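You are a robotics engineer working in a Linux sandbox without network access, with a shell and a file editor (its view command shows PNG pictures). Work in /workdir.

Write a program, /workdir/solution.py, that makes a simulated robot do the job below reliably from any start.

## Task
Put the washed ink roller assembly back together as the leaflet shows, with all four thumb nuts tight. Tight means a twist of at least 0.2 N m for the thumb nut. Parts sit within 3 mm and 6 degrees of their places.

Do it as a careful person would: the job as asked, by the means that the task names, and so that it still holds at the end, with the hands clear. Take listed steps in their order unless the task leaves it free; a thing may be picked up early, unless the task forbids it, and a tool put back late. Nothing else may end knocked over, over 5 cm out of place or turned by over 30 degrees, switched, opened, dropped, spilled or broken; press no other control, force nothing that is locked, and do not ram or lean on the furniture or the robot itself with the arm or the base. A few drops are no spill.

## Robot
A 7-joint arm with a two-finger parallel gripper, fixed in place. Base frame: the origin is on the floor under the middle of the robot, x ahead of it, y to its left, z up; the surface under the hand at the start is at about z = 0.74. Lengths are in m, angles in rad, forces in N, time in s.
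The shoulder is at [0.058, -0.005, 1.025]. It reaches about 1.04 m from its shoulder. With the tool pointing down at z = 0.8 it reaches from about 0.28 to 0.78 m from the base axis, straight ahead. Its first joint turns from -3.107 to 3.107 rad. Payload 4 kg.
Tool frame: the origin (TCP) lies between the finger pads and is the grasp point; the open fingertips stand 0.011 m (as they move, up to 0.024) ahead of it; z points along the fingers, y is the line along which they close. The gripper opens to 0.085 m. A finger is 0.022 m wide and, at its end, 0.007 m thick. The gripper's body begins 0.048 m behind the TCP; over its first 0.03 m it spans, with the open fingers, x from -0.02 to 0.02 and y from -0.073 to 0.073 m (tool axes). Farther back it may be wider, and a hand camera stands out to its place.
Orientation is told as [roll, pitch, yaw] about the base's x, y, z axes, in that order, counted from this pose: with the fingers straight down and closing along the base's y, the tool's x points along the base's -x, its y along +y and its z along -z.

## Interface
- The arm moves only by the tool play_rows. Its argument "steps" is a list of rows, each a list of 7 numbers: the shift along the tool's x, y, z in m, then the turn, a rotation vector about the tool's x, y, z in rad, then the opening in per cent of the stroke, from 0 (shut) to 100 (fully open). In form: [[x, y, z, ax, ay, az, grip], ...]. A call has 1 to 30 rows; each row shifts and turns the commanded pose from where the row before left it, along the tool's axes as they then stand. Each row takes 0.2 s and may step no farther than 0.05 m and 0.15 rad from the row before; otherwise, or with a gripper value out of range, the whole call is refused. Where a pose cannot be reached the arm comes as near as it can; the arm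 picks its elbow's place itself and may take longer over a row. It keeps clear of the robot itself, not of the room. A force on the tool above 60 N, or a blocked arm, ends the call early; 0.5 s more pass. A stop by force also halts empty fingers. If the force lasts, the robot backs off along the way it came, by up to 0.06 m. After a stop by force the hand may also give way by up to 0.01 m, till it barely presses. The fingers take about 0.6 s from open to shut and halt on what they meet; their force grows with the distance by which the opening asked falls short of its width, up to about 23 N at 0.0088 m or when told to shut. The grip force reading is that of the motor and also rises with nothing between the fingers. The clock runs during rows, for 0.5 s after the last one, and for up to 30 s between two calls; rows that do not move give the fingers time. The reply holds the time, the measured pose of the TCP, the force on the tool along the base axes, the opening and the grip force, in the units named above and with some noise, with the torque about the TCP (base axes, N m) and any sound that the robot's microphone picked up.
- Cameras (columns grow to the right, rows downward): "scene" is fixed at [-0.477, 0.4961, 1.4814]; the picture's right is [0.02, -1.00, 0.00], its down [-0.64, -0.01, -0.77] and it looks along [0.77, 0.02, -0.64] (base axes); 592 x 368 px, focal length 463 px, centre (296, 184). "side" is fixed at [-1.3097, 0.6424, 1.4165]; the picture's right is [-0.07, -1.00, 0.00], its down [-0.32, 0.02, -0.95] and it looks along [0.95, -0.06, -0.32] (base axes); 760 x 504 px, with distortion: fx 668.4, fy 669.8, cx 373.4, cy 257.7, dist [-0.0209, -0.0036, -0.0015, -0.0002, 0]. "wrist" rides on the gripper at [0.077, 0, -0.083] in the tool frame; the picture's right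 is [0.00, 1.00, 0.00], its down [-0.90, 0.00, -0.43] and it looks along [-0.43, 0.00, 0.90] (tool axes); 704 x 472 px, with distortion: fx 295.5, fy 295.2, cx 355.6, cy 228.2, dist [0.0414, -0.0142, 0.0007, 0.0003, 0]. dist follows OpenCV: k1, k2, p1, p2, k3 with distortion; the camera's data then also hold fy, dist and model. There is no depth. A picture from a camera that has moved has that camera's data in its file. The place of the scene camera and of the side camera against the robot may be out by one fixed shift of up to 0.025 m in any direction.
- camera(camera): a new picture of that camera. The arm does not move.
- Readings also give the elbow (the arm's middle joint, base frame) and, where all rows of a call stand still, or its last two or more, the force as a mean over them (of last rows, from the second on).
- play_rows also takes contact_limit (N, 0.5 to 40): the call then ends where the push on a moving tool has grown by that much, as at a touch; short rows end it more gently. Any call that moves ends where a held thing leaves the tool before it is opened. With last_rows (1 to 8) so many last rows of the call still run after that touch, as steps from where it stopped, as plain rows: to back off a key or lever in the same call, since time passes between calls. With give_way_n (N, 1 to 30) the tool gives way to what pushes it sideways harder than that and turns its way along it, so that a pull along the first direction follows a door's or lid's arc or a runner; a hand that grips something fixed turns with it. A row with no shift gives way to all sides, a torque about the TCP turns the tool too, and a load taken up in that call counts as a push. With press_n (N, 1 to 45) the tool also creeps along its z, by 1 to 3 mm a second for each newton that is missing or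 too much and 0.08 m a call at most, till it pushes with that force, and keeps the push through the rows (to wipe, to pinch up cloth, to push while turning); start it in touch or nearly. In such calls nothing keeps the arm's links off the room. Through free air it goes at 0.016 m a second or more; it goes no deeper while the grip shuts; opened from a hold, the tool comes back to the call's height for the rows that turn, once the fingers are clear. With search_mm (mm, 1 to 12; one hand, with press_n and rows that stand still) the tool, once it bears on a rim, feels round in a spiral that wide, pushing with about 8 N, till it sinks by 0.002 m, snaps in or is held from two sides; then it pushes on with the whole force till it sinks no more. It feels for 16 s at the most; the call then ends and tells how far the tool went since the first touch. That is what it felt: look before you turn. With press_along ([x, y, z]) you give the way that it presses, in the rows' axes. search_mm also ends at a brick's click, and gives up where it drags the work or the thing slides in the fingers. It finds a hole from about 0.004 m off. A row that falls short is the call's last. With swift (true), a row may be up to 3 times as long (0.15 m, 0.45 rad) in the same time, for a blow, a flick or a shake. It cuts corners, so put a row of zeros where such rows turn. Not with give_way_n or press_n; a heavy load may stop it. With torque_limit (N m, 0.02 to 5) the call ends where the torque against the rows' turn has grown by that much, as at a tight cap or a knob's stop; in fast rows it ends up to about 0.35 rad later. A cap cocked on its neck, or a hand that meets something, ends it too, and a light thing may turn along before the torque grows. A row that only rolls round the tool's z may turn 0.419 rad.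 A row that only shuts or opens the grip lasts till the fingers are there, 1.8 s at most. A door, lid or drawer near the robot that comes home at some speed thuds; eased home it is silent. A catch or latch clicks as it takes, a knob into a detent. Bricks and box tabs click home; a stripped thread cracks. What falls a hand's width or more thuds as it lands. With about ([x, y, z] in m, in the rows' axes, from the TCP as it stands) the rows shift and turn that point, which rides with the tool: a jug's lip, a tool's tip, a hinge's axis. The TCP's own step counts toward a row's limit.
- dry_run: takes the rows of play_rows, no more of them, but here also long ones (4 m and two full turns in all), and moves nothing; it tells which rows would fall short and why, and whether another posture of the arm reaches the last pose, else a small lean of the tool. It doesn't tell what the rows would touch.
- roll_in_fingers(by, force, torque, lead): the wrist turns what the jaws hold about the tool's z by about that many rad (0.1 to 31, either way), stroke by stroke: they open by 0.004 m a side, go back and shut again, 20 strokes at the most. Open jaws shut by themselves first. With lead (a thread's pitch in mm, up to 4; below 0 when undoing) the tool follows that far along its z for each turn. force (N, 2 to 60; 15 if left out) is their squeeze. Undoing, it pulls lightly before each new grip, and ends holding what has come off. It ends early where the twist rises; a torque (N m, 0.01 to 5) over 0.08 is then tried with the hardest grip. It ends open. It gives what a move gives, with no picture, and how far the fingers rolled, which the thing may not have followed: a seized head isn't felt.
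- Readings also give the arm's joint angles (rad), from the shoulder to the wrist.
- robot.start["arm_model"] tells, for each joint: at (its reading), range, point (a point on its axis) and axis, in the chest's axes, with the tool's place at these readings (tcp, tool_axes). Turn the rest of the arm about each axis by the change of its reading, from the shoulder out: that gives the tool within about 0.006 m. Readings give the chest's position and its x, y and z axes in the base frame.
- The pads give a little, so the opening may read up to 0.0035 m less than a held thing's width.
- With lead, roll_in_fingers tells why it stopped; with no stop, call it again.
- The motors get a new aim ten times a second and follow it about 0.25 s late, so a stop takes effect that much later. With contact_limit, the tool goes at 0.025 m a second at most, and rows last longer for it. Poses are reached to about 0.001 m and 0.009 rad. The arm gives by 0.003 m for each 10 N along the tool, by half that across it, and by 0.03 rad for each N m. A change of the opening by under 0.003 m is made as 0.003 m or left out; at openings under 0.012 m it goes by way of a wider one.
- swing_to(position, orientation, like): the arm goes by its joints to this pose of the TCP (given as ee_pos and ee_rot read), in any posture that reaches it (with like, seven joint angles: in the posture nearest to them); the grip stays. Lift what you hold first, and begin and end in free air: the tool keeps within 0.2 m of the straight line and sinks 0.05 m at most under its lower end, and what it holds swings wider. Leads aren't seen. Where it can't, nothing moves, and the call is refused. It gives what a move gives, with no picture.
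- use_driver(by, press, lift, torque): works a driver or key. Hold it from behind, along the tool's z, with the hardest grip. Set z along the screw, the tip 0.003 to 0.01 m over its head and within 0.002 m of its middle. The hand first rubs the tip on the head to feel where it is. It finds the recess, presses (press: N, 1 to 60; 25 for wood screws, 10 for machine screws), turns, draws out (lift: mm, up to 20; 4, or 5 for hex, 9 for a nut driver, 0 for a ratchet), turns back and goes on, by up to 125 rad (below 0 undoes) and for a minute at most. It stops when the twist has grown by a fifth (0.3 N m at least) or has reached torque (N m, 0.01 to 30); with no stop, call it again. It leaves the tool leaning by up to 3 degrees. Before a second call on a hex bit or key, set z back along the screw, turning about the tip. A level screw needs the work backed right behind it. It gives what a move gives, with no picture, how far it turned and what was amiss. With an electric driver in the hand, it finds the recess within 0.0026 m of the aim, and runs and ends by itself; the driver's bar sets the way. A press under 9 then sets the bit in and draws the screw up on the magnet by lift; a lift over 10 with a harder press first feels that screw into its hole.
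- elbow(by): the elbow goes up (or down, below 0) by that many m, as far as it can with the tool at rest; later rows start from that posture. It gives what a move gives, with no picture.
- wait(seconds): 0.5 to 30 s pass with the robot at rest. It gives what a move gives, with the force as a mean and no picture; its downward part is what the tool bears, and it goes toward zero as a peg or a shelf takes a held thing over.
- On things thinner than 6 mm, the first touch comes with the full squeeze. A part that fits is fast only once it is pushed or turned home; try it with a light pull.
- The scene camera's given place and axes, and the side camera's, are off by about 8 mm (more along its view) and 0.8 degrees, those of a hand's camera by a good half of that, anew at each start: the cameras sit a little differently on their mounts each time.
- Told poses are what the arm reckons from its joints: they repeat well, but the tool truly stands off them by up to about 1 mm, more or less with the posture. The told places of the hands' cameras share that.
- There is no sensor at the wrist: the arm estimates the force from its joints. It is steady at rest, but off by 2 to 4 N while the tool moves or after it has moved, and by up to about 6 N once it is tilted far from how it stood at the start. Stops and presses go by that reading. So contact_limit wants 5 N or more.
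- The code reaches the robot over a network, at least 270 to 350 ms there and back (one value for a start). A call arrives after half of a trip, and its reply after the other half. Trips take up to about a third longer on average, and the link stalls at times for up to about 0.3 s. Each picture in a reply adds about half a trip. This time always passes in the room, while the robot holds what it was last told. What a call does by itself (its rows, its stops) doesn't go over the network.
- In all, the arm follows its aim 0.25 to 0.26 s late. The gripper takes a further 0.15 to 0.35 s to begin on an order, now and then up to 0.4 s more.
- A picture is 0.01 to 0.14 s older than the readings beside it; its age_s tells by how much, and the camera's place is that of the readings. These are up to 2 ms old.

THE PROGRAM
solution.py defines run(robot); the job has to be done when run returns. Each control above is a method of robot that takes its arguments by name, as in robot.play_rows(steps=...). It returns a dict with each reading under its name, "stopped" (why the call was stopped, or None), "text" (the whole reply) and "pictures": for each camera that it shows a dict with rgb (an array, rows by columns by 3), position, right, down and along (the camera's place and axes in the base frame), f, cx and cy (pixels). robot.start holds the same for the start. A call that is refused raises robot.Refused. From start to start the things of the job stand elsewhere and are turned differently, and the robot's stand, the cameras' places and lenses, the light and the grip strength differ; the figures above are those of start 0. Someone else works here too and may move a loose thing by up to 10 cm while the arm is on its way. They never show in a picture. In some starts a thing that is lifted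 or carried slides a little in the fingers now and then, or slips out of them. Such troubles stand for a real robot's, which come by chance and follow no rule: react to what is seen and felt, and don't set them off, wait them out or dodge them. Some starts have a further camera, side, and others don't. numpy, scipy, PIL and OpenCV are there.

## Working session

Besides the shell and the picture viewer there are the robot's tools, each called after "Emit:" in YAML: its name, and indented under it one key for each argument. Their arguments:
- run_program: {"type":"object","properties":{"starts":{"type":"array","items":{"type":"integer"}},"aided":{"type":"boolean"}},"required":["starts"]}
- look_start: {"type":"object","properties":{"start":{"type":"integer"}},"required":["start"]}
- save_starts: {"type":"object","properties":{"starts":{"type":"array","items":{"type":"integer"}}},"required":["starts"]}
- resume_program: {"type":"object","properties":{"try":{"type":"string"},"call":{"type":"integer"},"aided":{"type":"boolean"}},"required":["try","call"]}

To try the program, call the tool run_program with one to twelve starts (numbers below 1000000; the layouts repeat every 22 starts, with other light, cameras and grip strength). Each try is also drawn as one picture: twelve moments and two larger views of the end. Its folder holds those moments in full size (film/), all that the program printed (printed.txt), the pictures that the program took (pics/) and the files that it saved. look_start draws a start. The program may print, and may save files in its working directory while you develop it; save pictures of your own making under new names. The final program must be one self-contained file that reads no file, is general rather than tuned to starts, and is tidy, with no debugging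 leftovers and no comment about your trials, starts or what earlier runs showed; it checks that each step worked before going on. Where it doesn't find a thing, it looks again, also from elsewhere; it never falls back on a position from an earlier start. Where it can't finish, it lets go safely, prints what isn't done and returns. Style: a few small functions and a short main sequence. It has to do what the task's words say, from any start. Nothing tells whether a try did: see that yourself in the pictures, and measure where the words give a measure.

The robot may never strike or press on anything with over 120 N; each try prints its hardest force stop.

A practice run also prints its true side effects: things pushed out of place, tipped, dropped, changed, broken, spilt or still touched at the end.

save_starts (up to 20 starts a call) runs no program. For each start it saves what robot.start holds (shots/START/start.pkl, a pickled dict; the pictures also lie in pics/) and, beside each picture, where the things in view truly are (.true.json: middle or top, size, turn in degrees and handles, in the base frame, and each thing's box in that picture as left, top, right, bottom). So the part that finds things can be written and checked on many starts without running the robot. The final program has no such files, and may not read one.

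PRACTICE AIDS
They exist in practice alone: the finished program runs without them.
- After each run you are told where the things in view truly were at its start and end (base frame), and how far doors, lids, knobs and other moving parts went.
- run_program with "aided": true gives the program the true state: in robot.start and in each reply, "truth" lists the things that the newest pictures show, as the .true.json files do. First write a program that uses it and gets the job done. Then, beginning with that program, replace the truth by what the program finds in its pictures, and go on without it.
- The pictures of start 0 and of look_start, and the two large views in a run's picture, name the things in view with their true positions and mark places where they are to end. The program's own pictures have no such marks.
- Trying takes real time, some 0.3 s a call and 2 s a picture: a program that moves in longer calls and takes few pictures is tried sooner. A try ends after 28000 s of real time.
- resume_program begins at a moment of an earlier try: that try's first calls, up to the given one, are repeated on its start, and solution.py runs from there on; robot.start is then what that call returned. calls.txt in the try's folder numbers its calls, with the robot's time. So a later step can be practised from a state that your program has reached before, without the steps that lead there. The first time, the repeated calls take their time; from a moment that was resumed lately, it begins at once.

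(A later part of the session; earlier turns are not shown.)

```bash
cd /workdir; cat src/e_bench.py
```

```text
# ---------------------------------------------------------------- knowing where things are

FREE = [4 * MM] * 3 + [0.2] * 3     # the slack of a thing that need not lie level


def best(pairs):
    return max(pairs, key=lambda pair: pair[0], default=(0.0, None))


def refit(kind, place, views, others, reaches=(6, 4, 3, 2, 1.5), slack=None):
    """The match and pose of a thing near this pose; with no slack given, it keeps its height and tilt."""
    if slack is None:
        slack = np.r_[~upright_axis(place) * 3 * MM, upright_axis(place) * 0.1]
    place = fit(kind.shape, place, views, slack, others, reaches)
    return match(kind, place, views, others), place


def beyond(sides, place):
    """How far a pose lies outside a convex outline on the table."""
    return max((sides @ np.r_[place[:2, 3], 1]).max(), 0)


class Bench:
    """What is known of the things on the table, and the looks and moves that go by it."""

    def __init__(self, robot):
        self.arm = Arm(robot)
        self.things = []
        self.level = TABLE_Z
        self.mount = Mount(robot.start['pictures']['wrist'], self.arm.tool)
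        self.table = None       # the sides of the part of the table that is known
        self.ground = np.zeros((1, 3))      # the same with the robot, between which there are no walls
        self.barred = []        # tool poses that could not be reached
        self.held = None        # the thing in the fingers
        self.hold = None        # its pose in the tool frame
        self.lost = None        # a thing that has to be found again
        scene = robot.start['pictures']['scene']
        along = np.array(scene['along'])
        spot = scene['position'] + along * (TABLE_Z - scene['position'][2]) / along[2] - SHOULDER
        self.azimuth = np.arctan2(spot[1], spot[0])     # where the scene camera looks

    @property
    def frame(self):
        return next(thing for thing in self.things if thing.kind is FRAME)

    @property
    def middle(self):
        return from_polar(0.56, self.azimuth, self.level, 0, 0, 0)[:3, 3]

    def loose(self, *kinds):
        return [thing for thing in self.things if thing.kind in kinds and thing.seat is None]

    def missing(self, kind):
        return kind.count - sum(thing.kind is kind for thing in self.things)

    def in_seat(self, kind, seat):
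        return next((thing for thing in self.things
                     if thing.kind is kind and thing.seat is not None and apart(thing.seat, seat) < 0.01), None)

    def besides(self, *left_out):
        return [thing for thing in self.things if thing not in left_out]

    def is_barred(self, tool):
        return any(apart(tool, bar) < 0.08 and np.linalg.norm(rotvec(inv(bar) @ tool)) < 0.15 for bar in self.barred)

    def room(self, tool, opening, *left_out, hold=None):
        """The least distance from the hand, and from what it holds, to the things and the table."""
        things = self.besides(self.held, *left_out)
        least = min(gap(hand_shape(round(opening / MM), True), tool, things),
                    over_table(tool, opening) - self.level + 4 * MM)
        return least if hold is None else min(least, gap(self.held.kind.bulk, tool @ hold, things))

    def is_free(self, kind, place, margin, *left_out):
        """Whether a thing at this pose would keep a margin to all others, a roller's rack aside."""
        others = self.besides(*left_out, *(self.loose(RACK) if kind in ROLLERS else ()))
        middle = apply(place, kind.bulk.middle[None])
        return gap(kind.bulk, place, others) > margin and all(
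            other.kind.bulk.distance(apply(inv(other.pose), middle))[0] > 0 for other in others)

    def clear_height(self, tool):
        """The TCP's height at which the hand, turned like this, and what it holds pass over the frame."""
        points = hand_shape(round(self.arm.aim / MM)).points
        if self.held is not None:
            points = np.r_[points, apply(self.hold, self.held.kind.bulk.points)]
        return self.level + CLEAR - (points @ tool[2, :3]).min()

    def rise(self):
        tool = self.arm.tool
        if tool[2, 3] < self.clear_height(tool):
            self.arm.go(raised(tool, self.clear_height(tool) - tool[2, 3]))
            self.check_hold()

    def move(self, goal):
        """Take the tool straight up, then on a way that is clear of everything to a pose."""
        arm, start = self.arm, self.arm.tool
        opening = max(arm.opening, arm.aim)
        margin = min(0.012, 0.7 * max(min(self.room(end, opening, hold=self.hold) for end in (start, goal)), 0) - MM)
        for poses in routes(arm.stance, polar(goal), self.clear_height(goal)):
            aside = (tool for tool in poses if not np.allclose(tool[:2], start[:2], atol=1e-4))
            if all(self.room(tool, opening, hold=self.hold) > margin for tool in aside):
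                stopped = arm.play(poses)
                self.check_hold()
                if apart(arm.tool, goal) > 0.015:
                    self.barred.append(goal)
                    done = np.argmin([np.abs(tool - arm.tool).sum() for tool in poses])
                    arm.go(([start] * 4 + poses)[done])
                    arm.call('elbow', by=0.3)
                    raise Trouble(f'the arm stopped on its way: {stopped}')
                return
        raise Trouble('no clear way for the hand')

    def check_hold(self):
        """Keep the held thing's pose up to date, and notice when it has left the fingers."""
        if self.held is None:
            return
        self.held.pose = self.arm.tool @ self.hold
        if 'left the' in (self.arm.reading['stopped'] or '') or self.arm.opening < THIN:
            lost, self.held, self.hold = self.held, None, None
            self.lose(lost, 'slipped out of the fingers')

    def forget(self, thing):
        """Have a thing looked for again; a roller may have gone with its rack and the other rollers."""
        self.things = self.besides(thing, *(self.loose(RACK, *ROLLERS) if thing.kind in ROLLERS else ()))
        self.lost = thing

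    def lose(self, thing, how):
        self.forget(thing)
        raise Trouble(f'the {thing.kind.name} {how}')

    def view(self):
        """A new view. The pads hide none of a flat-sided thing that they hold, but some of a nut's knurl."""
        picture = self.arm.robot.camera(camera='wrist')['pictures']['wrist']
        wider = 0 if self.held is None else -2 * MM if self.held.kind is NUT else 4 * MM
        return View(picture, self.mount, self.arm.opening + wider)

    def look_at(self, point, distance, rolls):
        """Views of a point with the wrist rolled each of these ways, as far as there is room."""
        azimuth = np.arctan2(point[1], point[0] - SHOULDER[0])
        for roll in rolls:
            turns = [from_polar(0, azimuth, 0, 0, -lean * DEG, roll) for lean in (0, 10, 20, 30, 40)]
            tools = (pose(point - apply(turn, CAMERA_PLACE + (distance + more) * CAMERA_AXIS)) @ turn
                     for turn, more in product(turns, (0, 0.03, 0.06)))
            tool = next((tool for tool in tools if reachable(tool) and self.room(tool, STROKE) > 0.02), None)
            if tool is not None:
                self.move(tool)
                yield self.view()

    def scan(self, radius, roll):
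        """Views along an arc over the table."""
        views = []
        self.arm.aim = STROKE
        for offset in (-52, -32, -12, 8, 28, 48)[::1 if self.arm.stance[1] < self.azimuth else -1]:
            self.move(from_polar(radius, self.azimuth + offset * DEG, 1.04, 0, 0, roll))
            views.append(self.view())
        return views

    def notches(self, kind):
        """The places that the rack has for a thing of this kind."""
        return [rack.pose @ seat_at(0, y, NOTCH_Z) for rack in self.loose(RACK) for y in NOTCHES_Y if kind in ROLLERS]

    def finds(self, kind, views, middle, half, lies, rungs=1):
        """The matches and poses of what may be things that lie in one of these ways in a square of the table."""
        middle, count = np.r_[middle[:2], self.level], 20 if len(lies) == 1 else 40
        guesses = sweep(kind, lies, views, middle, half, self.things, count, rungs) + self.notches(kind)
        reaches = (10, 6, 4, 3, 2) if kind.cell > 3 else (4, 3, 2, 1.5)
        return [refit(kind, guess, views, self.things, reaches, FREE if rungs > 1 else None) for guess in guesses]

    def likely(self, kind, finds, least):
        """The poses among these finds at which a missing thing could lie, the best first."""
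        for score, place in sorted(finds, key=lambda pair: -pair[0]):
            if (self.missing(kind) and score > least and beyond(self.ground, place) < 0.15
                    and self.is_free(kind, place, -6 * MM)):
                yield place

    def find(self, kind, views, middle, half, least=LIKELY):
        """Add the missing things of a kind that lie as usual in a square of the table."""
        if self.missing(kind):
            for place in self.likely(kind, self.finds(kind, views, middle, half, [usual_lie(kind)]), least):
                self.things.append(Thing(kind, place))

    def see(self, thing, view):
        """Measure a loose thing anew where it is thought to lie."""
        score, place = best(refit(thing.kind, thing.pose, [view], self.besides(thing), reaches)
                            for reaches in ((4, 3, 2, 1.5), (10, 6, 4, 3, 2, 1.5)))
        if score < SURE:
            self.lose(thing, 'is not where it was')
        thing.pose = place

    def see_held(self, view):
        """Measure how far the held thing has sunk between the pads, or else has slid and turned there."""
        kind, place, across = self.held.kind, view.tool @ self.hold, np.abs(self.hold[1, :3]) > 0.7
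        sinking = np.r_[(3 * upright_axis(place) + across) * MM, 0, 0, 0]
        sliding = np.r_[np.where(across, 1, 3) * MM, 0.1 * across]
        sunk = best(refit(kind, raised(place, -depth * MM), [view], (), slack=sinking) for depth in (0, 4, 8))
        slides = product((0, -4 * MM, 4 * MM), (0, 4 * MM), (0, -0.15, 0.15))
        slid = best(refit(kind, view.tool @ pose((x, 0, z), (0, turn, 0)) @ self.hold, [view], (), slack=sliding)
                    for x, z, turn in slides)
        self.held.pose = (slid if slid[0] > sunk[0] + 0.15 else sunk)[1]
        self.hold = inv(view.tool) @ self.held.pose

    def sits(self, thing, views):
        """Whether views show a thing down in its seat rather than above it or not at all."""
        scores = [refit(thing.kind, raised(thing.pose, height * MM), views, self.besides(thing), (2, 1.5))[0]
                  for height in (0, 5, 10, 20)]
        return scores[0] > LIKELY and np.argmax(scores) == 0

    def with_frame_at(self, place):
        """The things other than the frame, as they would be with the frame at this pose."""
        return [thing if thing.seat is None else Thing(thing.kind, place @ thing.seat)
                for thing in self.besides(self.frame)]

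    def place_frame(self, place):
        self.frame.pose = place
        for thing in self.things:
            if thing.seat is not None:
                thing.pose = place @ thing.seat

    def see_frame(self, view):
        """Measure the frame anew, and tell whether it still stands where it stood."""
        score, place = refit(FRAME, self.frame.pose, [view], self.with_frame_at(self.frame.pose))
        if score > LIKELY:
            self.place_frame(place)
        return score > LIKELY

    def find_frame(self):
        """Look for the frame from three sides, and give those views."""
        last = self.frame.pose
        self.rise()
        views = list(self.look_at(last[:3, 3], 0.34, (1.5, 0, -1.5)))
        guesses = [last, *sweep(FRAME, [pose()], views, last[:3, 3], 0.14, [], 4)]
        guesses = [guess @ spin(2, np.pi * (guess[:3, 0] @ last[:3, 0] < 0)) for guess in guesses]
        score, place = best(refit(FRAME, guess, views, self.with_frame_at(guess), (10, 6, 4, 3, 2, 1.5))
                            for guess in guesses)
        if score < LIKELY:
            raise Trouble('the frame was not found again')
        self.place_frame(place)
        return views

    def calibrate(self, views):
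        """Find how the camera sits on the hand from views of the frame."""
        slack = [5 * MM, 5 * MM, 0, 0, 0, 0.05]
        self.frame.pose = fit(FRAME.shape, self.frame.pose, views, slack, self.besides(self.frame),
                              (12, 8, 5, 3, 2, 1.5), mount_slack=[4 * MM] * 3 + [0.012] * 3)

    def touch_plate(self):
        """Measure the table's height by touching the frame's plate; tell whether the frame was there."""
        tip = tip_ahead(0.02) + PLATE_TOP * MM
        tools = [from_polar(*polar(self.frame.pose)[:2], self.level + tip, 0, 0, roll) for roll in (1.6, 0.8, 0, -0.8)]
        tool = max(tools, key=lambda tool: round(self.room(raised(tool, 0.02), 0.02), 2))
        self.arm.aim = 0.02
        self.move(raised(tool, 0.04))
        self.arm.feel(raised(tool, -0.012), gentle=0.02)
        level = self.arm.tool[2, 3] - tip
        self.rise()
        self.arm.aim = STROKE
        there = abs(level - self.level) < 0.01 and self.see_frame(self.view())
        if there:
            self.level = self.frame.pose[2, 3] = level
        return there


SCANS = ((0.56, 1.57), (0.62, -1.57), (0.5, 0.0))       # radius and wrist roll of each look over the table
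ALL_ROUND = (2.2, 0.75, -0.75, -2.2)                    # wrist rolls that show a thing from all sides


def find_leaflet(bench, views):
    """Find the leaflet, which stands behind the frame; in bright light little of its print shows."""
    middle = bench.frame.pose[:3, 3]
    bench.things = [bench.frame]
    bench.find(LEAFLET, views, middle + 0.15 * unit(middle * (1, 1, 0)), 0.2, least=0.2)


def find_frame_first(bench):
    """Look over the table until the frame and the leaflet, the two tall things, are found."""
    for radius, roll in SCANS:
        views = bench.scan(radius, roll)
        bench.things = [Thing(FRAME, *sweep(FRAME, [pose()], views, bench.middle, 0.35, [], 1))]
        bench.calibrate(views)
        find_leaflet(bench, views)
        if match(FRAME, bench.frame.pose, views) > SURE and bench.loose(LEAFLET) and bench.touch_plate():
            return views
        bench.mount.true = bench.mount.told
    raise Trouble('the frame and the leaflet were not found')


def survey(bench):
    """Find all the things, the table's height and how the camera sits."""
    bench.arm.straighten()
    views = find_frame_first(bench)
    for view in bench.look_at(bench.frame.pose[:3, 3] + 0.03 * UP, 0.27, (2.3, 1.2, 0, -1.2, -2.3)):
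        views.append(view)
        bench.calibrate(views)
    find_leaflet(bench, views)
    for kind in KINDS:
        bench.find(kind, views, bench.frame.pose[:3, 3], 0.68)
    corners = np.vstack([apply(thing.pose, thing.kind.shape.points)[:, :2] for thing in bench.things])
    bench.table, bench.ground = ConvexHull(corners).equations, ConvexHull([*corners, SHOULDER[:2]]).equations


def look_closer(bench, kind, place):
    """Find from close views all round how a thing lies; tell whether it is there after all."""
    middle, others = apply(place, kind.bulk.middle), bench.things
    bench.things = [*others, Thing(kind, place)]
    try:
        views = list(bench.look_at(middle, 0.16 + 0.6 * kind.shape.size, ALL_ROUND))
    finally:
        bench.things = others
    guesses = [place, *sweep(kind, kind.leanings, views, np.r_[middle[:2], bench.level], 0.02, others, 30, RUNGS)]
    score, place = best(refit(kind, guess, views, others, slack=FREE) for guess in guesses)
    place = right_way_round(kind, place, views, others)
    level = refit(kind, squared(place), views, others, slack=np.r_[FREE[:3], 0.1 * upright_axis(place)])
    place = level[1] if level[0] > score - 0.04 else place
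    there = score > SURE and bench.is_free(kind, place, -5 * MM)
    if there:
        bench.things.append(Thing(kind, place))
    return there


def confirm(bench, kind, finds, least=LIKELY):
    """Look closer at the best few of these finds; tell whether one of them is a thing of this kind."""
    tried = []
    for place in bench.likely(kind, finds, least):
        if len(tried) < 3 and all(apart(place, other) > 0.03 for other in tried):
            if look_closer(bench, kind, place):
                return True
            tried.append(place)
    return False


def find_near(bench, kind, place):
    """Look round a place: on the table first, then on and against other things."""
    spot = np.r_[place[:2, 3], bench.level]
    views = list(bench.look_at(spot, 0.28, ALL_ROUND))
    for racked in (RACK, *ROLLERS) if kind in ROLLERS else ():
        bench.find(racked, views, spot, 0.25, SURE)
    finds = bench.finds(kind, views, spot, 0.16, kind.lies)
    if bench.missing(kind) and not confirm(bench, kind, finds, PLAIN):
        for lies in (kind.lies[:1], kind.lies, kind.leanings):
            finds += bench.finds(kind, views, spot, 0.12, lies, RUNGS)
        confirm(bench, kind, finds)


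def look_for(bench, kind):
    """Look for a thing that has gone from its place, and if none of a kind is at hand, look everywhere."""
    if bench.lost is not None:
        bench.rise()
        lost, bench.lost, bench.arm.aim = bench.lost, None, STROKE
        find_near(bench, lost.kind, lost.pose)
    for radius, roll in SCANS[::-1]:
        if not bench.loose(kind):
            views, lies = bench.scan(radius, roll), [usual_lie(kind), *kind.lies]
            confirm(bench, kind, bench.finds(kind, views, bench.frame.pose[:3, 3], 0.68, lies))
    if not bench.loose(kind):
        find_near(bench, kind, bench.frame.pose)
    if not bench.loose(kind):
        raise Trouble(f'no {kind.name} was found')
```

```bash
cd /workdir; cat src/f_plan.py src/g_job.py; cat dev/z_debug.py dev/x_drop4.py mk.py
```

```text
# ---------------------------------------------------------------- choosing grips and places

def twins(kind, place):
    """Turns, other than end for end, that leave a thing at this pose as it was."""
    if round_from_above(kind, place):
        return [spin(2, angle * DEG) for angle in range(0, 180, 30)]
    return [spin(0, angle * DEG) for angle in ((0, -12, 12, -24, 24) if kind in ROLLERS else (0,))]


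def holds(kind, place, depth):
    """Ways to hold a thing that lies like this with the fingertips so many mm deep, as its pose in the tool frame.

    The lower corner of a leaning pad goes near the thing's middle. On a toppled thing the pad also stays short of
    the far side, on which the thing may come to stand.
    """
    place = squared(place)
    points, middle = apply(place, kind.bulk.points), apply(place, kind.bulk.middle)
    lowest = max(points[:, 2].max() - depth * MM, points[:, 2].min() + 2 * MM)
    axes = [axis for axis in place[:3, int(kind is NUT):3].T if abs(axis[2]) < 0.5 and np.ptp(points @ axis) < 0.07]
    for pitch, axis, side in product(PITCHES, axes, SIDES):
        ahead, width, way = np.cross(UP, axis * side), np.ptp(points @ axis), 1 if pitch > 0 else -1
        turn = pose(turn=np.c_[ahead, axis * side, -UP]) @ spin(1, pitch * DEG)
        shift = PAD * min(0, abs(pitch) / 45 - 1)
        if tilt_of(place) > 1 and abs(pitch) > 40:
            shift = min(shift, np.ptp(points @ ahead) / 2 - 2 * MM - 2 * PAD * np.cos(pitch * DEG))
        corner = np.r_[middle[:2], lowest] + ahead * way * shift
        hold = inv(pose(corner) @ turn @ pose((way * PAD, 0, -tip_ahead(width)))) @ place
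        if hand_shape(round((width + PLAY) / MM), True).distance(apply(hold, kind.bulk.points)).min() > 2 * MM:
            yield hold


class Grip(NamedTuple):
    tool: np.ndarray
    hold: np.ndarray
    opening: float


def skewed(thing, angle):
    middle = pose(apply(thing.pose, thing.kind.bulk.middle))
    return middle @ spin(2, angle) @ inv(middle) @ thing.pose


def within_reach(bench, tool):
    """Whether the hand can come to a pose along its fingers and leave it upward, with the wrist clear of walls."""
    wrist = backed(tool, HOVER + WRIST_TO_TCP)
    return (beyond(bench.ground, wrist) < beyond(bench.ground, tool) + 0.09 and not bench.is_barred(tool)
            and all(map(reachable, (tool, backed(tool, HOVER), raised(tool, 0.03)))))


def grips(bench, thing, depth, askew):
    """The grips that can take a thing: the upright and roomy ones first, then those that turn it as they shut."""
    kind, turns, options, tight = thing.kind, twins(thing.kind, thing.pose), [], []
    skews = (0,) if round_from_above(kind, thing.pose) else np.arange(-askew, askew + 0.1, 0.25)
    margin = 2 * MM if bench.is_free(kind, thing.pose, 2 * MM, thing) else -5 * MM
    skews = [skew for skew in skews
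             if all(bench.is_free(kind, skewed(thing, skew * share), margin, thing) for share in (1, 0.5) if skew)]
    for hold, twin, skew in product(holds(kind, thing.pose, depth), turns, skews):
        tool = skewed(thing, skew) @ twin @ inv(hold)
        options.append((lean_of(tool) + 2 * abs(skew) + 0.01 * abs(polar(tool)[5]), tool, hold))
    for _, tool, hold in sorted(options, key=lambda option: option[0]):
        grip = Grip(tool, hold, opening_for(kind, inv(tool) @ thing.pose))
        if grip.opening > STROKE or not within_reach(bench, tool):
            continue
        room = min(bench.room(backed(tool, back), grip.opening, thing) for back in (0, 0.02, 0.04, HOVER))
        if room > 5 * MM:
            yield grip
        elif room > 1.5 * MM:
            tight.append((room, grip))
    yield from (grip for _, grip in sorted(tight, key=lambda option: -option[0]))


def seating(bench, thing, seat, hold):
    """The thing's pose in the frame at which it is best let go from this hold, or None."""
    kind, found = thing.kind, []
    if abs(hold[1, kind.across]) < 0.9 or angle_between(hold[:3, 2], -UP) > kind.pitch * DEG:
        return None
    for end, twin in product((0, np.pi), twins(kind, seat)):
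        for height in np.arange(kind.drop + 1) * MM:
            place = raised(seat, height) @ spin(2, end) @ twin
            tool = bench.frame.pose @ place @ inv(hold)
            if not (reachable(tool) and reachable(raised(tool, CLEAR - place[2, 3] - kind.bulk.points[:, 2].min()))):
                break
            if bench.room(tool, width_of(kind, hold) + PLAY, thing) > MM:
                found.append((lean_of(tool) + 20 * height + 0.01 * abs(polar(tool)[5]), place))
                break
    return min(found, key=lambda entry: entry[0])[1] if found else None


def lies_from(kind, hold):
    """The ways in which a thing that is held like this can be stood on the table, the most upright first."""
    return [lie for lie in kind.lies if over_table(lie @ inv(hold), width_of(kind, hold) + PLAY) > MM]


def regrips(bench, thing):
    """Grips for a thing and lies to put it down in: the most upright lies first, and shallow grips last."""
    kind, tilt = thing.kind, tilt_of(squared(thing.pose))
    for depth in (DEEP if tilt > 1 else kind.depth, *(() if kind in ROLLERS else (9, 5))):
        options = {}
        for grip in grips(bench, thing, depth, max(kind.askew, 0.75)):
            options.setdefault(grip.hold.tobytes(), (grip, lies_from(kind, grip.hold)))
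        for lie in kind.lies:
            if tilt_of(lie) < max(tilt + 0.1, 1):
                yield from [(grip, lie) for grip, lies in options.values() if any(lie is other for other in lies)][:4]


def righting_holds(kind, lie):
    """The holds by which a thing that lies like this can be stood more upright."""
    return [hold for hold in holds(kind, lie, DEEP)
            if any(tilt_of(other) < tilt_of(lie) - 0.5 for other in lies_from(kind, hold))]


def can_serve(bench, thing, place, hold):
    """Whether the hand has the reach and the room to put a thing at a place, or to take it there, with this hold."""
    tool, opening = place @ inv(hold), width_of(thing.kind, hold) + PLAY
    return within_reach(bench, tool) and all(
        bench.room(backed(tool, back), opening, thing) > 3 * MM for back in (0, HOVER))


def free_spots(bench, thing):
    """Spots on the table within easy reach, the roomiest first."""
    spots = [from_polar(radius, bench.azimuth + offset * DEG, bench.level, 0, 0, 0)[:3, 3]
             for radius, offset in product(np.arange(0.42, 0.69, 0.04), range(-66, 54, 4))]
    reach = np.linalg.norm(thing.kind.bulk.points[:, :2], axis=1).max()
    spots = np.array([spot for spot in spots if (bench.table @ np.r_[spot[:2], 1]).max() < 0.01 - 0.7 * reach])
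    free = np.min([other.kind.bulk.distance(apply(inv(other.pose), spots + 5 * MM * UP))
                   for other in bench.besides(thing)], axis=0)
    merit = np.minimum(free - reach, 0.06) - 0.03 * np.linalg.norm(spots - thing.pose[:3, 3], axis=1)
    return spots[np.argsort(-merit)[:64]]


def free_place(bench, thing, hold, lie):
    """A pose in which a thing can be set down from this hold and taken again, a roller in its rack; or None."""
    kind, onward = thing.kind, righting_holds(thing.kind, lie) if tilt_of(lie) > 1 else [hold]
    places = [[pose(spot, (0, 0, yaw * DEG)) @ lie for yaw in range(0, 360, 30)] for spot in free_spots(bench, thing)]
    for turned in [[notch, notch @ spin(2, np.pi)] for notch in bench.notches(kind)] + places:
        for place in sorted(turned, key=lambda place: abs(polar(place @ inv(hold))[5])):
            if (can_serve(bench, thing, place, hold) and bench.is_free(kind, place, 0.012, thing)
                    and any(can_serve(bench, thing, place, other) for other in onward)):
                return place
    return None


def ways_out(bench, thing):
    """The best few level directions in which a thing can slide to more room and easier reach, and stay on the table."""
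    kind, found = thing.kind, []
    for way in (spin(2, angle * DEG)[:3, 0] for angle in range(0, 360, 15)):
        *path, end = (pose(step * way) @ thing.pose for step in np.linspace(0.01, DRAG, 6))
        if beyond(bench.table, end) <= max(beyond(bench.table, thing.pose), 0.02) and all(
                bench.is_free(kind, place, -3 * MM, thing) for place in (*path, end)):
            found.append((0.1 * abs(polar(end)[0] - 0.56) - gap(kind.bulk, end, bench.besides(thing)), way))
    return [way for _, way in sorted(found, key=lambda pair: pair[0])[:6]]


def drags(bench, thing):
    """Tool poses at which the shut fingertips rest on the rim of a thing's top, and the ways to draw it from there."""
    points, middle = apply(thing.pose, thing.kind.bulk.points), apply(thing.pose, thing.kind.bulk.middle)
    top = points[points[:, 2] > points[:, 2].max() - 1.5 * MM]
    for pitch, way, yaw in product(PITCHES, ways_out(bench, thing), range(0, 360, 30)):
        rim = top[((top - middle) @ way - np.abs((top - middle) @ np.cross(UP, way))).argmax()]
        tool = (pose(rim - 5 * MM * way, (0, 0, yaw * DEG)) @ pose(turn=FINGERS_DOWN) @ spin(1, pitch * DEG)
                @ pose((np.sign(pitch) * PAD, 0, -tip_ahead(0))))
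        path = [pose(step * way) @ tool for step in (0, DRAG / 2, DRAG)]
        if all(within_reach(bench, step) for step in path) and all(
                bench.room(backed(step, back), 0, thing) > 2 * MM for step, back in product(path, (0, 0.03, HOVER))):
            yield tool, way


def stroke_round(bench, nut):
    """Tool poses that turn a nut on its stud clockwise: as upright a hand as gives a full stroke."""
    strokes = [[]]
    for hold in holds(NUT, nut.pose, NUT.depth):
        if lean_of(inv(hold)) < NUT.pitch * DEG and max(map(len, strokes)) < 20:
            tools = [nut.pose @ spin(2, -0.12 * step) @ inv(hold) for step in range(72)]
            runs = groupby(tools, lambda tool: reachable(tool) and reachable(raised(tool, 0.03))
                           and bench.room(tool, width_of(NUT, hold) + PLAY, nut) > 2 * MM)
            strokes += [list(run) for free, run in runs if free]
    longest = max(strokes, key=len)
    if len(longest) < 8:
        raise Trouble('there is no room to turn the nut')
    return longest[max(len(longest) - 20, 0) // 2:][:20]


# ---------------------------------------------------------------- the job

def pick(bench, thing, grip):
    """Look at a thing from close by, grip it and lift it."""
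    arm, kind, before = bench.arm, thing.kind, thing.pose
    arm.aim = grip.opening
    bench.move(backed(grip.tool, HOVER))
    bench.see(thing, bench.view())
    if apart(before, thing.pose) > 6 * MM:
        raise Trouble(f'the {kind.name} has moved')
    tool = thing.pose @ inv(before) @ grip.tool
    if arm.feel(backed(tool, HOVER - 0.015), tool) < 2 * MM:
        arm.jaws(0)
        if THIN < arm.opening < grip.opening - 3 * MM:
            bench.held, bench.hold = thing, grip.hold.copy()
            bench.hold[[0, 2], 3] += (inv(arm.tool) @ tool)[[0, 2], 3]
            arm.go(raised(arm.tool, 0.03), 0.01)
            return bench.check_hold()
        arm.jaws(grip.opening)
    arm.go(backed(tool, HOVER))
    bench.barred.append(tool)
    bench.lose(thing, 'could not be gripped')


def let_go(bench):
    bench.arm.jaws(bench.arm.opening + PLAY)
    bench.held = bench.hold = None


def set_down(bench, place=None):
    """Stand the held thing at a place, or at any free one, and have it looked at anew."""
    arm, thing = bench.arm, bench.held
    for lie in lies_from(thing.kind, bench.hold):
        place = free_place(bench, thing, bench.hold, lie) if place is None else place
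    if place is None:
        raise Trouble(f'there is no free place for the {thing.kind.name}')
    bench.move(raised(place, 0.03) @ inv(bench.hold))
    bench.see_held(bench.view())
    tool = place @ inv(bench.hold)
    arm.feel(raised(tool, 0.015), raised(tool, -2 * MM))
    bench.check_hold()
    let_go(bench)
    arm.go(backed(arm.tool, HOVER))
    bench.forget(thing)


def fetch(bench, things):
    """Move one of these things to where it is easier to take, and stand it more upright; tell whether one could be."""
    for thing in things:
        for grip, lie in regrips(bench, thing):
            place = free_place(bench, thing, grip.hold, lie)
            if place is not None:
                pick(bench, thing, grip)
                set_down(bench, place)
                return True
    return False


def drag(bench, things):
    """Draw one of these things clear of the others with the shut fingertips; tell whether one could be."""
    arm = bench.arm
    for thing in things:
        for tool, way in drags(bench, thing):
            arm.jaws(0)
            bench.move(backed(tool, HOVER))
            arm.feel(backed(tool, 0.012), raised(tool, -6 * MM), gentle=0.016)
            arm.play(line(arm.tool, pose(DRAG * way) @ arm.tool, 4 * MM), contact_limit=15)
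            arm.go(backed(arm.tool, HOVER))
            bench.barred.append(tool)
            bench.forget(thing)
            return True
    return False


def take(bench, kind, seat):
    """Get a thing of this kind into the fingers, held so that it can go into the seat."""
    for _ in range(8):
        look_for(bench, kind)
        things = sorted(bench.loose(kind), key=lambda thing: apart(thing.pose, bench.frame.pose))
        toppled = [thing for thing in things if tilt_of(thing.pose) > 0.1]
        upright = [thing for thing in things if thing not in toppled]
        if fetch(bench, toppled) or drag(bench, toppled):
            continue
        for thing in upright:
            for grip in grips(bench, thing, kind.depth, kind.askew):
                if seating(bench, thing, seat, grip.hold) is not None:
                    return pick(bench, thing, grip)
        if not (fetch(bench, upright) or drag(bench, upright)):
            bench.barred.clear()
            bench.lose(things[0], 'cannot be reached')
    raise Trouble(f'no {kind.name} can be held as its seat needs')


def aim_at(bench, seat):
    """Where in the frame the held thing is to be let go, and the tool's pose for that."""
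    kind, place = bench.held.kind, seating(bench, bench.held, seat, bench.hold)
    if place is None or abs(bench.arm.opening - width_of(kind, bench.hold) + MM) > 3.5 * MM:
        raise Trouble(f'the {kind.name} cannot go into its seat as it is held')
    return place, bench.frame.pose @ place @ inv(bench.hold)


def line_up(bench, seat):
    """Carry the held thing over its seat and measure it and the frame; tell whether it may go down from here."""
    _, tool = aim_at(bench, seat)
    bench.move(raised(tool, bench.clear_height(tool) - tool[2, 3]))
    view = bench.view()
    bench.see_held(view)
    return bench.see_frame(view) and np.abs(polar(aim_at(bench, seat)[1]) - polar(tool)).max() < 0.3


def lower(bench, seat):
    """Feel the held thing down into its seat and let it go; tell whether it went in."""
    arm, thing, kind = bench.arm, bench.held, bench.held.kind
    place, tool = aim_at(bench, seat)
    beyond = 4 * MM if np.isclose(place[2, 3], seat[2, 3]) else 0
    over, end = raised(tool, seat[2, 3] - place[2, 3] + (kind.entry + 6) * MM), raised(tool, -beyond)
    short = arm.feel(raised(tool, arm.tool[2, 3] - tool[2, 3]), over, end, gentle=apart(over, end) - 3 * MM) - beyond
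    bench.check_hold()
    if not bench.see_frame(bench.view()):
        return False
    if short > 2 * MM or kind.entry < 6:
        arm.play([arm.tool] * 3, press_n=10, search_mm=3, press_along=(-UP @ arm.tool[:3, :3]).tolist())
        bench.check_hold()
    if arm.tool[2, 3] - tool[2, 3] > max(2.5, kind.entry / 6) * MM:
        return False
    let_go(bench)
    thing.seat = pose(seat[:3, 3], place[:3, :3])
    bench.place_frame(bench.frame.pose)
    return True


def insert(bench, seat):
    """Put the held thing into its seat; where that fails, look at the frame from all sides and try again."""
    for _ in range(3):
        if line_up(bench, seat) and lower(bench, seat):
            return
        bench.find_frame()
    raise Trouble(f'the {bench.held.kind.name} did not go in')


def check(bench, thing):
    """Make sure by pictures that a thing sits in its seat."""
    bench.arm.go(raised(bench.arm.tool, 0.05))
    view = bench.view()
    if not (bench.see_frame(view) and bench.sits(thing, [view])) and not bench.sits(thing, bench.find_frame()):
        bench.lose(thing, 'does not sit in its seat')


def turn_nut(arm, tools, stepwise):
    """Grip a nut, turn it and open; give the twist and the opening as read after each step, or at the end."""
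    opening, readings = arm.aim, []
    arm.jaws(0)
    if arm.opening < 0.02:
        arm.jaws(opening)
        raise Trouble('the nut is not on its stud')
    for start, *part in zip(tools, tools[1:]) if stepwise else [tools]:
        arm.play(part, start)
        readings.append((arm.reading['moment'][2], arm.opening))
    arm.jaws(opening)
    return np.array(readings).T


def tighten(bench, nut):
    """Run a nut down its stud, stroke by stroke, until the pads ride over its knurl with twist enough."""
    arm, tools, idle = bench.arm, stroke_round(bench, nut), []
    turns = np.cumsum([0] + [np.linalg.norm(rotvec(inv(a) @ b)) for a, b in zip(tools, tools[1:])]) / (2 * np.pi)
    arm.aim = 0.026 + PLAY
    bench.move(raised(tools[0], 0.03))
    if arm.feel(tools[0]) > 2 * MM:
        raise Trouble('the fingers did not get round the nut')
    travel, top = nut.seat[2, 3] - BAR_TOP * MM, nut.seat
    for done in np.arange(0, travel / MM / THREAD_LEAD + 5, turns[-1]):
        sunk = np.minimum((done + turns) * THREAD_LEAD * MM, travel)
        idle.append(arm.reading['moment'][2])
        twists, openings = turn_nut(arm, [raised(tool, -depth) for tool, depth in zip(tools, sunk)], sunk[0] == travel)
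        nut.seat = raised(top, -sunk[-1])
        if np.ptp(openings) > 0.9 * MM and np.sort(twists)[-4:].mean() - np.median(idle) > 1.25 * TIGHT:
            return bench.place_frame(bench.frame.pose)
        back = [raised(tool, -sunk[-1]) for tool in tools[::-1]]
        arm.play(back[1:], back[0])
        if apart(arm.tool, back[-1]) > 2 * MM:
            arm.go(back[-1])
    raise Trouble('the nut did not come tight')


def fit_part(bench, kind, seat):
    """Do one step of the leaflet; after any trouble, go on from what is seen then."""
    for _ in range(10):
        try:
            if bench.held is not None:
                set_down(bench)
            if bench.in_seat(kind, seat) is None:
                take(bench, kind, seat)
                insert(bench, seat)
            thing = bench.in_seat(kind, seat)
            check(bench, thing)
            if kind is NUT:
                tighten(bench, thing)
                check(bench, thing)
            return
        except Trouble as trouble:
            print(f'{trouble}; trying again')
    raise Trouble(f'the {kind.name} could not be fitted')


def leave(bench):
    """Put down what is held and take the hand away."""
    arm = bench.arm
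    with suppress(Trouble):
        if bench.held is not None:
            set_down(bench)
    with suppress(Trouble):
        if bench.held is not None:
            arm.feel(raised(arm.tool, bench.level - arm.tool[2, 3]))
            let_go(bench)
        bench.move(from_polar(0.45, arm.stance[1], 1.05, 0, 0, 1.57))


def run(robot):
    bench, steps = Bench(robot), list(STEPS)
    try:
        survey(bench)
        while steps:
            fit_part(bench, *steps[0])
            steps.pop(0)
    except Trouble as trouble:
        print(f'Stopped, as {trouble}. Not fitted: {", ".join(kind.name for kind, _ in steps)}.')
    leave(bench)


# ================================================================ development hooks
import pickle as _pickle, time as _time, os as _os, traceback as _tb, resource as _res
_LOG = open('trace.txt', 'w', buffering=1)
_REC = []
_KNOWN = {'clock', 'ee_pos', 'ee_rot', 'wrist_force', 'moment', 'opening', 'gripper_force', 'joint angles', 'elbow',
          'chest position', 'chest axes', "joints allow a turn about the tool's z of"}
_STATE = {'clock': 0.0}
def dbg(*a):
    print('   #', *a, file=_LOG)
def _p(T): return '(%.4f %.4f %.4f y%.1f)' % (*T[:3, 3], np.degrees(np.arctan2(T[1, 0], T[0, 0])))
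def _d(A, B):
    D = inv(A) @ B
    return 'd(%.1f %.1f %.1f)mm (%.1f %.1f %.1f)deg' % (*D[:3, 3] * 1000, *np.degrees(rotvec(D)))
class _Proxy:
    def __init__(s, robot):
        s._r = robot; s.start = robot.start; s.Refused = robot.Refused; s.n = 0
    def __getattr__(s, name):
        f = getattr(s._r, name)
        def call(**kw):
            s.n += 1
            opts = {k: v for k, v in kw.items() if k not in ('steps', 'position', 'orientation', 'like')}
            try: r = f(**kw)
            except s.Refused as e:
                print(s.n, name, 'REFUSED', e, file=_LOG); _REC.append((name, kw, str(e))); raise
            slim = dict(r); slim['pictures'] = {c: {k: v for k, v in p.items() if k != 'rgb'} for c, p in r.get('pictures', {}).items()}
            _REC.append((name, kw, slim))
            if 'truth' in r: _STATE['truth'] = r['truth']
            if 'ee_pos' in r:
                _STATE['clock'] = r['clock']
                extra = [l for l in r['text'].split('\n') if l.split(':')[0] not in _KNOWN and l.strip() and not l.startswith('stopped')]
                print(s.n, name, len(kw.get('steps', [])), opts or '', 't%.0f' % r['clock'], np.round(r['ee_pos'], 4), 'F', r['wrist_force'], 'Mz', r['moment'][2], 'op %.1f' % (r['opening'] * 1000),
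                      'q3,7 %.2f %.2f' % (r['joint angles'][2], r['joint angles'][6]), 'elb %.2f' % r['elbow'][2], r['stopped'] or '', extra or '', file=_LOG)
            else: print(s.n, name, opts, file=_LOG)
            return r
        return call
_find = Bench.find
def _find2(s, kind, *a, **k):
    n = len(s.things); t = _time.process_time(); out = _find(s, kind, *a, **k)
    if _time.process_time() - t > 0.05:
        dbg('find', kind.name, [(_p(x.pose), 'tilt %.0f' % np.degrees(tilt_of(x.pose)), round(match(x.kind, x.pose, a[0], s.besides(x)), 2)) for x in s.things[n:]], 'cpu %.1f' % (_time.process_time() - t))
    return out
Bench.find = _find2
_cal = Bench.calibrate
def _cal2(s, views, *a):
    _cal(s, views, *a); dbg('cal', _p(s.frame.pose), _d(s.mount.told, s.mount.true), 'match %.2f' % match(FRAME, s.frame.pose, views[-1:]))
Bench.calibrate = _cal2
_init = Bench.__init__
def _init2(s, *a):
    _init(s, *a); _STATE['bench'] = s
Bench.__init__ = _init2
def _wrap(owner, name, after):
    f = owner[name] if isinstance(owner, dict) else getattr(owner, name)
    def g(*a, **k):
        return after(f, *a, **k)
    if isinstance(owner, dict): owner[name] = g
    else: setattr(owner, name, g)
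def _see(f, s, thing, view):
    before = thing.pose
    try: f(s, thing, view)
    finally: dbg('see', thing.kind.name, _p(thing.pose), _d(before, thing.pose), 'match %.2f' % match(thing.kind, thing.pose, [view], s.besides(thing)))
_wrap(Bench, 'see', _see)
def _truth_of(s, thing):
    """true centre minus believed centre in the tool frame, and tilt"""
    tr = _STATE.get('truth')
    if not tr: return ''
    pts = thing.kind.bulk.points; c = apply(thing.pose, (pts.min(0) + pts.max(0)) / 2)
    same = [x for x in tr if x['name'] == thing.kind.name]
    if not same: return 'truth none'
    x = min(same, key=lambda x: np.linalg.norm(np.array(x['centre']) - c)); d = np.array(x['centre']) - c
    return 'TRUE base%s tool%s tilt %s' % (np.round(d * 1000, 1), np.round(d @ s.arm.tool[:3, :3] * 1000, 1), x['tilt'])
def _see_held(f, s, view):
    before = s.hold; f(s, view); h = s.hold
    dbg('held', s.held.kind.name, 'shift (%.1f %.1f %.1f)' % tuple((h[:3, 3] - before[:3, 3]) * 1000), 'turn %.1f' % np.degrees(rotvec(h @ inv(before))[1]), 'match %.2f' % match(s.held.kind, view.tool @ h, [view]), _truth_of(s, s.held))
    _EV.append(('held', len(_REC), s.held.kind.name, before, h))
_wrap(Bench, 'see_held', _see_held)
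def _sits(f, s, thing, views):
    out = f(s, thing, views)
    dbg('sits', out, np.round([refit(thing.kind, raised(thing.pose, h * MM), views, s.besides(thing), (2, 1.5))[0] for h in (0, 5, 10, 20)], 2))
    return out
_wrap(Bench, 'sits', _sits)
def _turn(f, arm, tools, stepwise):
    out = f(arm, tools, stepwise)
    if stepwise: dbg('twists', out[0].round(2).tolist(), 'ptp %.1f' % (np.ptp(out[1]) * 1000))
    return out
_wrap(globals(), 'turn_nut', _turn)
def _closer(f, s, kind, place):
    t = _time.process_time()
    if not f(s, kind, place): return dbg('closer: gone', _p(place), _truth_of(s, Thing(kind, place)))
    thing = s.things[-1]
    dbg('closer', thing.kind.name, _p(thing.pose), 'tilt %.0f' % np.degrees(tilt_of(thing.pose)), _truth_of(s, thing), 'cpu %.0f' % (_time.process_time() - t))
    return True
_wrap(globals(), 'look_closer', _closer)
def _finds(f, s, kind, *a, **k):
    t = _time.process_time(); out = f(s, kind, *a, **k)
    if s.table is not None: dbg('finds', kind.name, len(a[3]), [(round(sc, 2), apply(p, kind.bulk.middle).round(3).tolist(), round(np.degrees(tilt_of(p)))) for sc, p in sorted(out, key=lambda x: -x[0])[:2]], 'cpu %.0f' % (_time.process_time() - t))
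    return out
_wrap(Bench, 'finds', _finds)
def _see_frame(f, s, view):
    before = s.frame.pose
    try: return f(s, view)
    finally: dbg('frame', _p(s.frame.pose), _d(before, s.frame.pose), 'match %.2f' % match(FRAME, s.frame.pose, [view], s.besides(s.frame)), _truth_of(s, s.frame))
_wrap(Bench, 'see_frame', _see_frame)
def _check(f, s, thing):
    try: return f(s, thing)
    finally:
        dbg('checked', thing.kind.name, _truth_of(s, thing))
        _EV.append(('checked', len(_REC), s.things.index(thing) if thing in s.things else -1, [(t.kind.name, t.pose, t.seat) for t in s.things]))
_wrap(globals(), 'check', _check)
_EV = []
def _step(name):
    def g(f, bench, *a, **k):
        dbg('==', name, *[x.kind.name + _p(x.pose) if isinstance(x, Thing) else x.name if isinstance(x, Kind) else 'lean %.0f' % np.degrees(lean_of(x.tool)) if isinstance(x, Grip) else '' for x in a])
        _EV.append(('step', len(_REC), name, [(t.kind.name, t.pose, t.seat) for t in bench.things], bench.hold))
        try: return f(bench, *a, **k)
        except Trouble as t:
            dbg('!! Trouble in', name, t); raise
    _wrap(globals(), name, g)
for _n in ('fit_part', 'pick', 'set_down', 'insert', 'tighten', 'find_near', 'look_closer', 'leave'): _step(_n)
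def _feel(f, s, *goals, **k):
    out = f(s, *goals, **k); dbg('feel short %.1f' % (out * 1000), _d(goals[-1], s.tool)); return out
_wrap(Arm, 'feel', _feel)
_run = run
def run(robot):
    try:
        _run(_Proxy(robot))
    except Exception:
        print(_tb.format_exc()[-900:]); dbg(_tb.format_exc())
    b = _STATE['bench']
    start = dict(robot.start); start['pictures'] = {c: {k: v for k, v in p.items() if k != 'rgb'} for c, p in start['pictures'].items()}
    _pickle.dump(dict(start=start, calls=_REC, events=_EV, mount=inv(b.mount.told) @ b.mount.true, fixed=True, level=b.level, things=[(t.kind.name, t.pose, t.seat) for t in b.things]), open('rec.pkl', 'wb'))
    print('things %d clock %.0f cpu %.0f rss %d' % (len(b.things), _STATE['clock'], _time.process_time(), _res.getrusage(0).ru_maxrss // 1024))

_DROP = {}
class _Stop(Exception): pass
def _fit3(f, bench, kind, seat):
    if 'rng' not in _DROP:
        rng = _DROP['rng'] = np.random.default_rng(int(bench.mount.told[0, 2] * 1e7) % 1000003)
        _DROP['n'] = -1
        _DROP['steps'] = {int(rng.choice([0, 1, 2, 3, 4, 5, 6])), int(rng.integers(5, 12)), int(rng.integers(12, 14))}
        dbg('forced drops at', _DROP['steps'])
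    _DROP['n'] += 1; _DROP['armed'] = _DROP['n'] in _DROP['steps']; _DROP['bad'] = 0
    if _DROP['n'] > max(_DROP['steps']): raise Trouble('EXPERIMENT DONE')
    return f(bench, kind, seat)
_wrap(globals(), 'fit_part', _fit3)
def _take4(f, bench, kind, seat):
    try: return f(bench, kind, seat)
    except Trouble as t:
        _DROP['bad'] += 2 if 'was found' in str(t) else 'reached' in str(t) or 'needs' in str(t)
        if _DROP['bad'] >= 2: raise _Stop(str(t))
        raise
_wrap(globals(), 'take', _take4)
def _fit4(f, bench, kind, seat):
    try: return f(bench, kind, seat)
    except _Stop as s: raise Trouble(f'GAVE UP: {s}')
_wrap(globals(), 'fit_part', _fit4)
def tighten(bench, nut): pass
_step('drag')
def _line3(f, bench, seat):
    if _DROP['armed']:
        _DROP['armed'] = False
        _, tool = aim_at(bench, seat); arm = bench.arm
        play = Arm.play
        def cut(s, poses, *a, **k):
            Arm.play = play
            xy = np.array([p[:2, 3] for p in poses]); d = np.linalg.norm(xy - xy[-1], axis=1)
            n = int(np.argmax(d <= _DROP['rng'].uniform(0.06, 0.2))) + 1
            poses = poses[:n + 1] + poses[n + 1:n + 2] * 1
            m = max(len(poses) - 28, 0)
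            if m: play(s, poses[:m]); poses = poses[m:]
            steps = [inv(a) @ b for a, b in zip([s.tool] + poses, poses)]
            rows = [[float(v) for v in (*st[:3, 3], *rotvec(st), 0 if i < len(steps) - 4 or i < 3 else 100 * (s.opening + 0.012) / STROKE)] for i, st in enumerate(steps)]
            s.call('play_rows', steps=rows); s.jaws(0); dbg('FORCED DROP', bench.held.kind.name)
        Arm.play = cut
        try: bench.move(raised(tool, bench.clear_height(tool) - tool[2, 3]))
        finally: Arm.play = play
    return f(bench, seat)
_wrap(globals(), 'line_up', _line3)
import sys,glob
s=''.join(open(f).read() for f in sorted(glob.glob('/workdir/src/*.py')))
if 'final' not in sys.argv: s+=open('/workdir/dev/z_debug.py').read()
for a in sys.argv[1:]:
    if a.endswith('.py'): s+=open(a).read()
compile(s,'solution.py','exec'); open('/workdir/solution.py','w').write(s); print(len(s.split('\n')),'lines')
```

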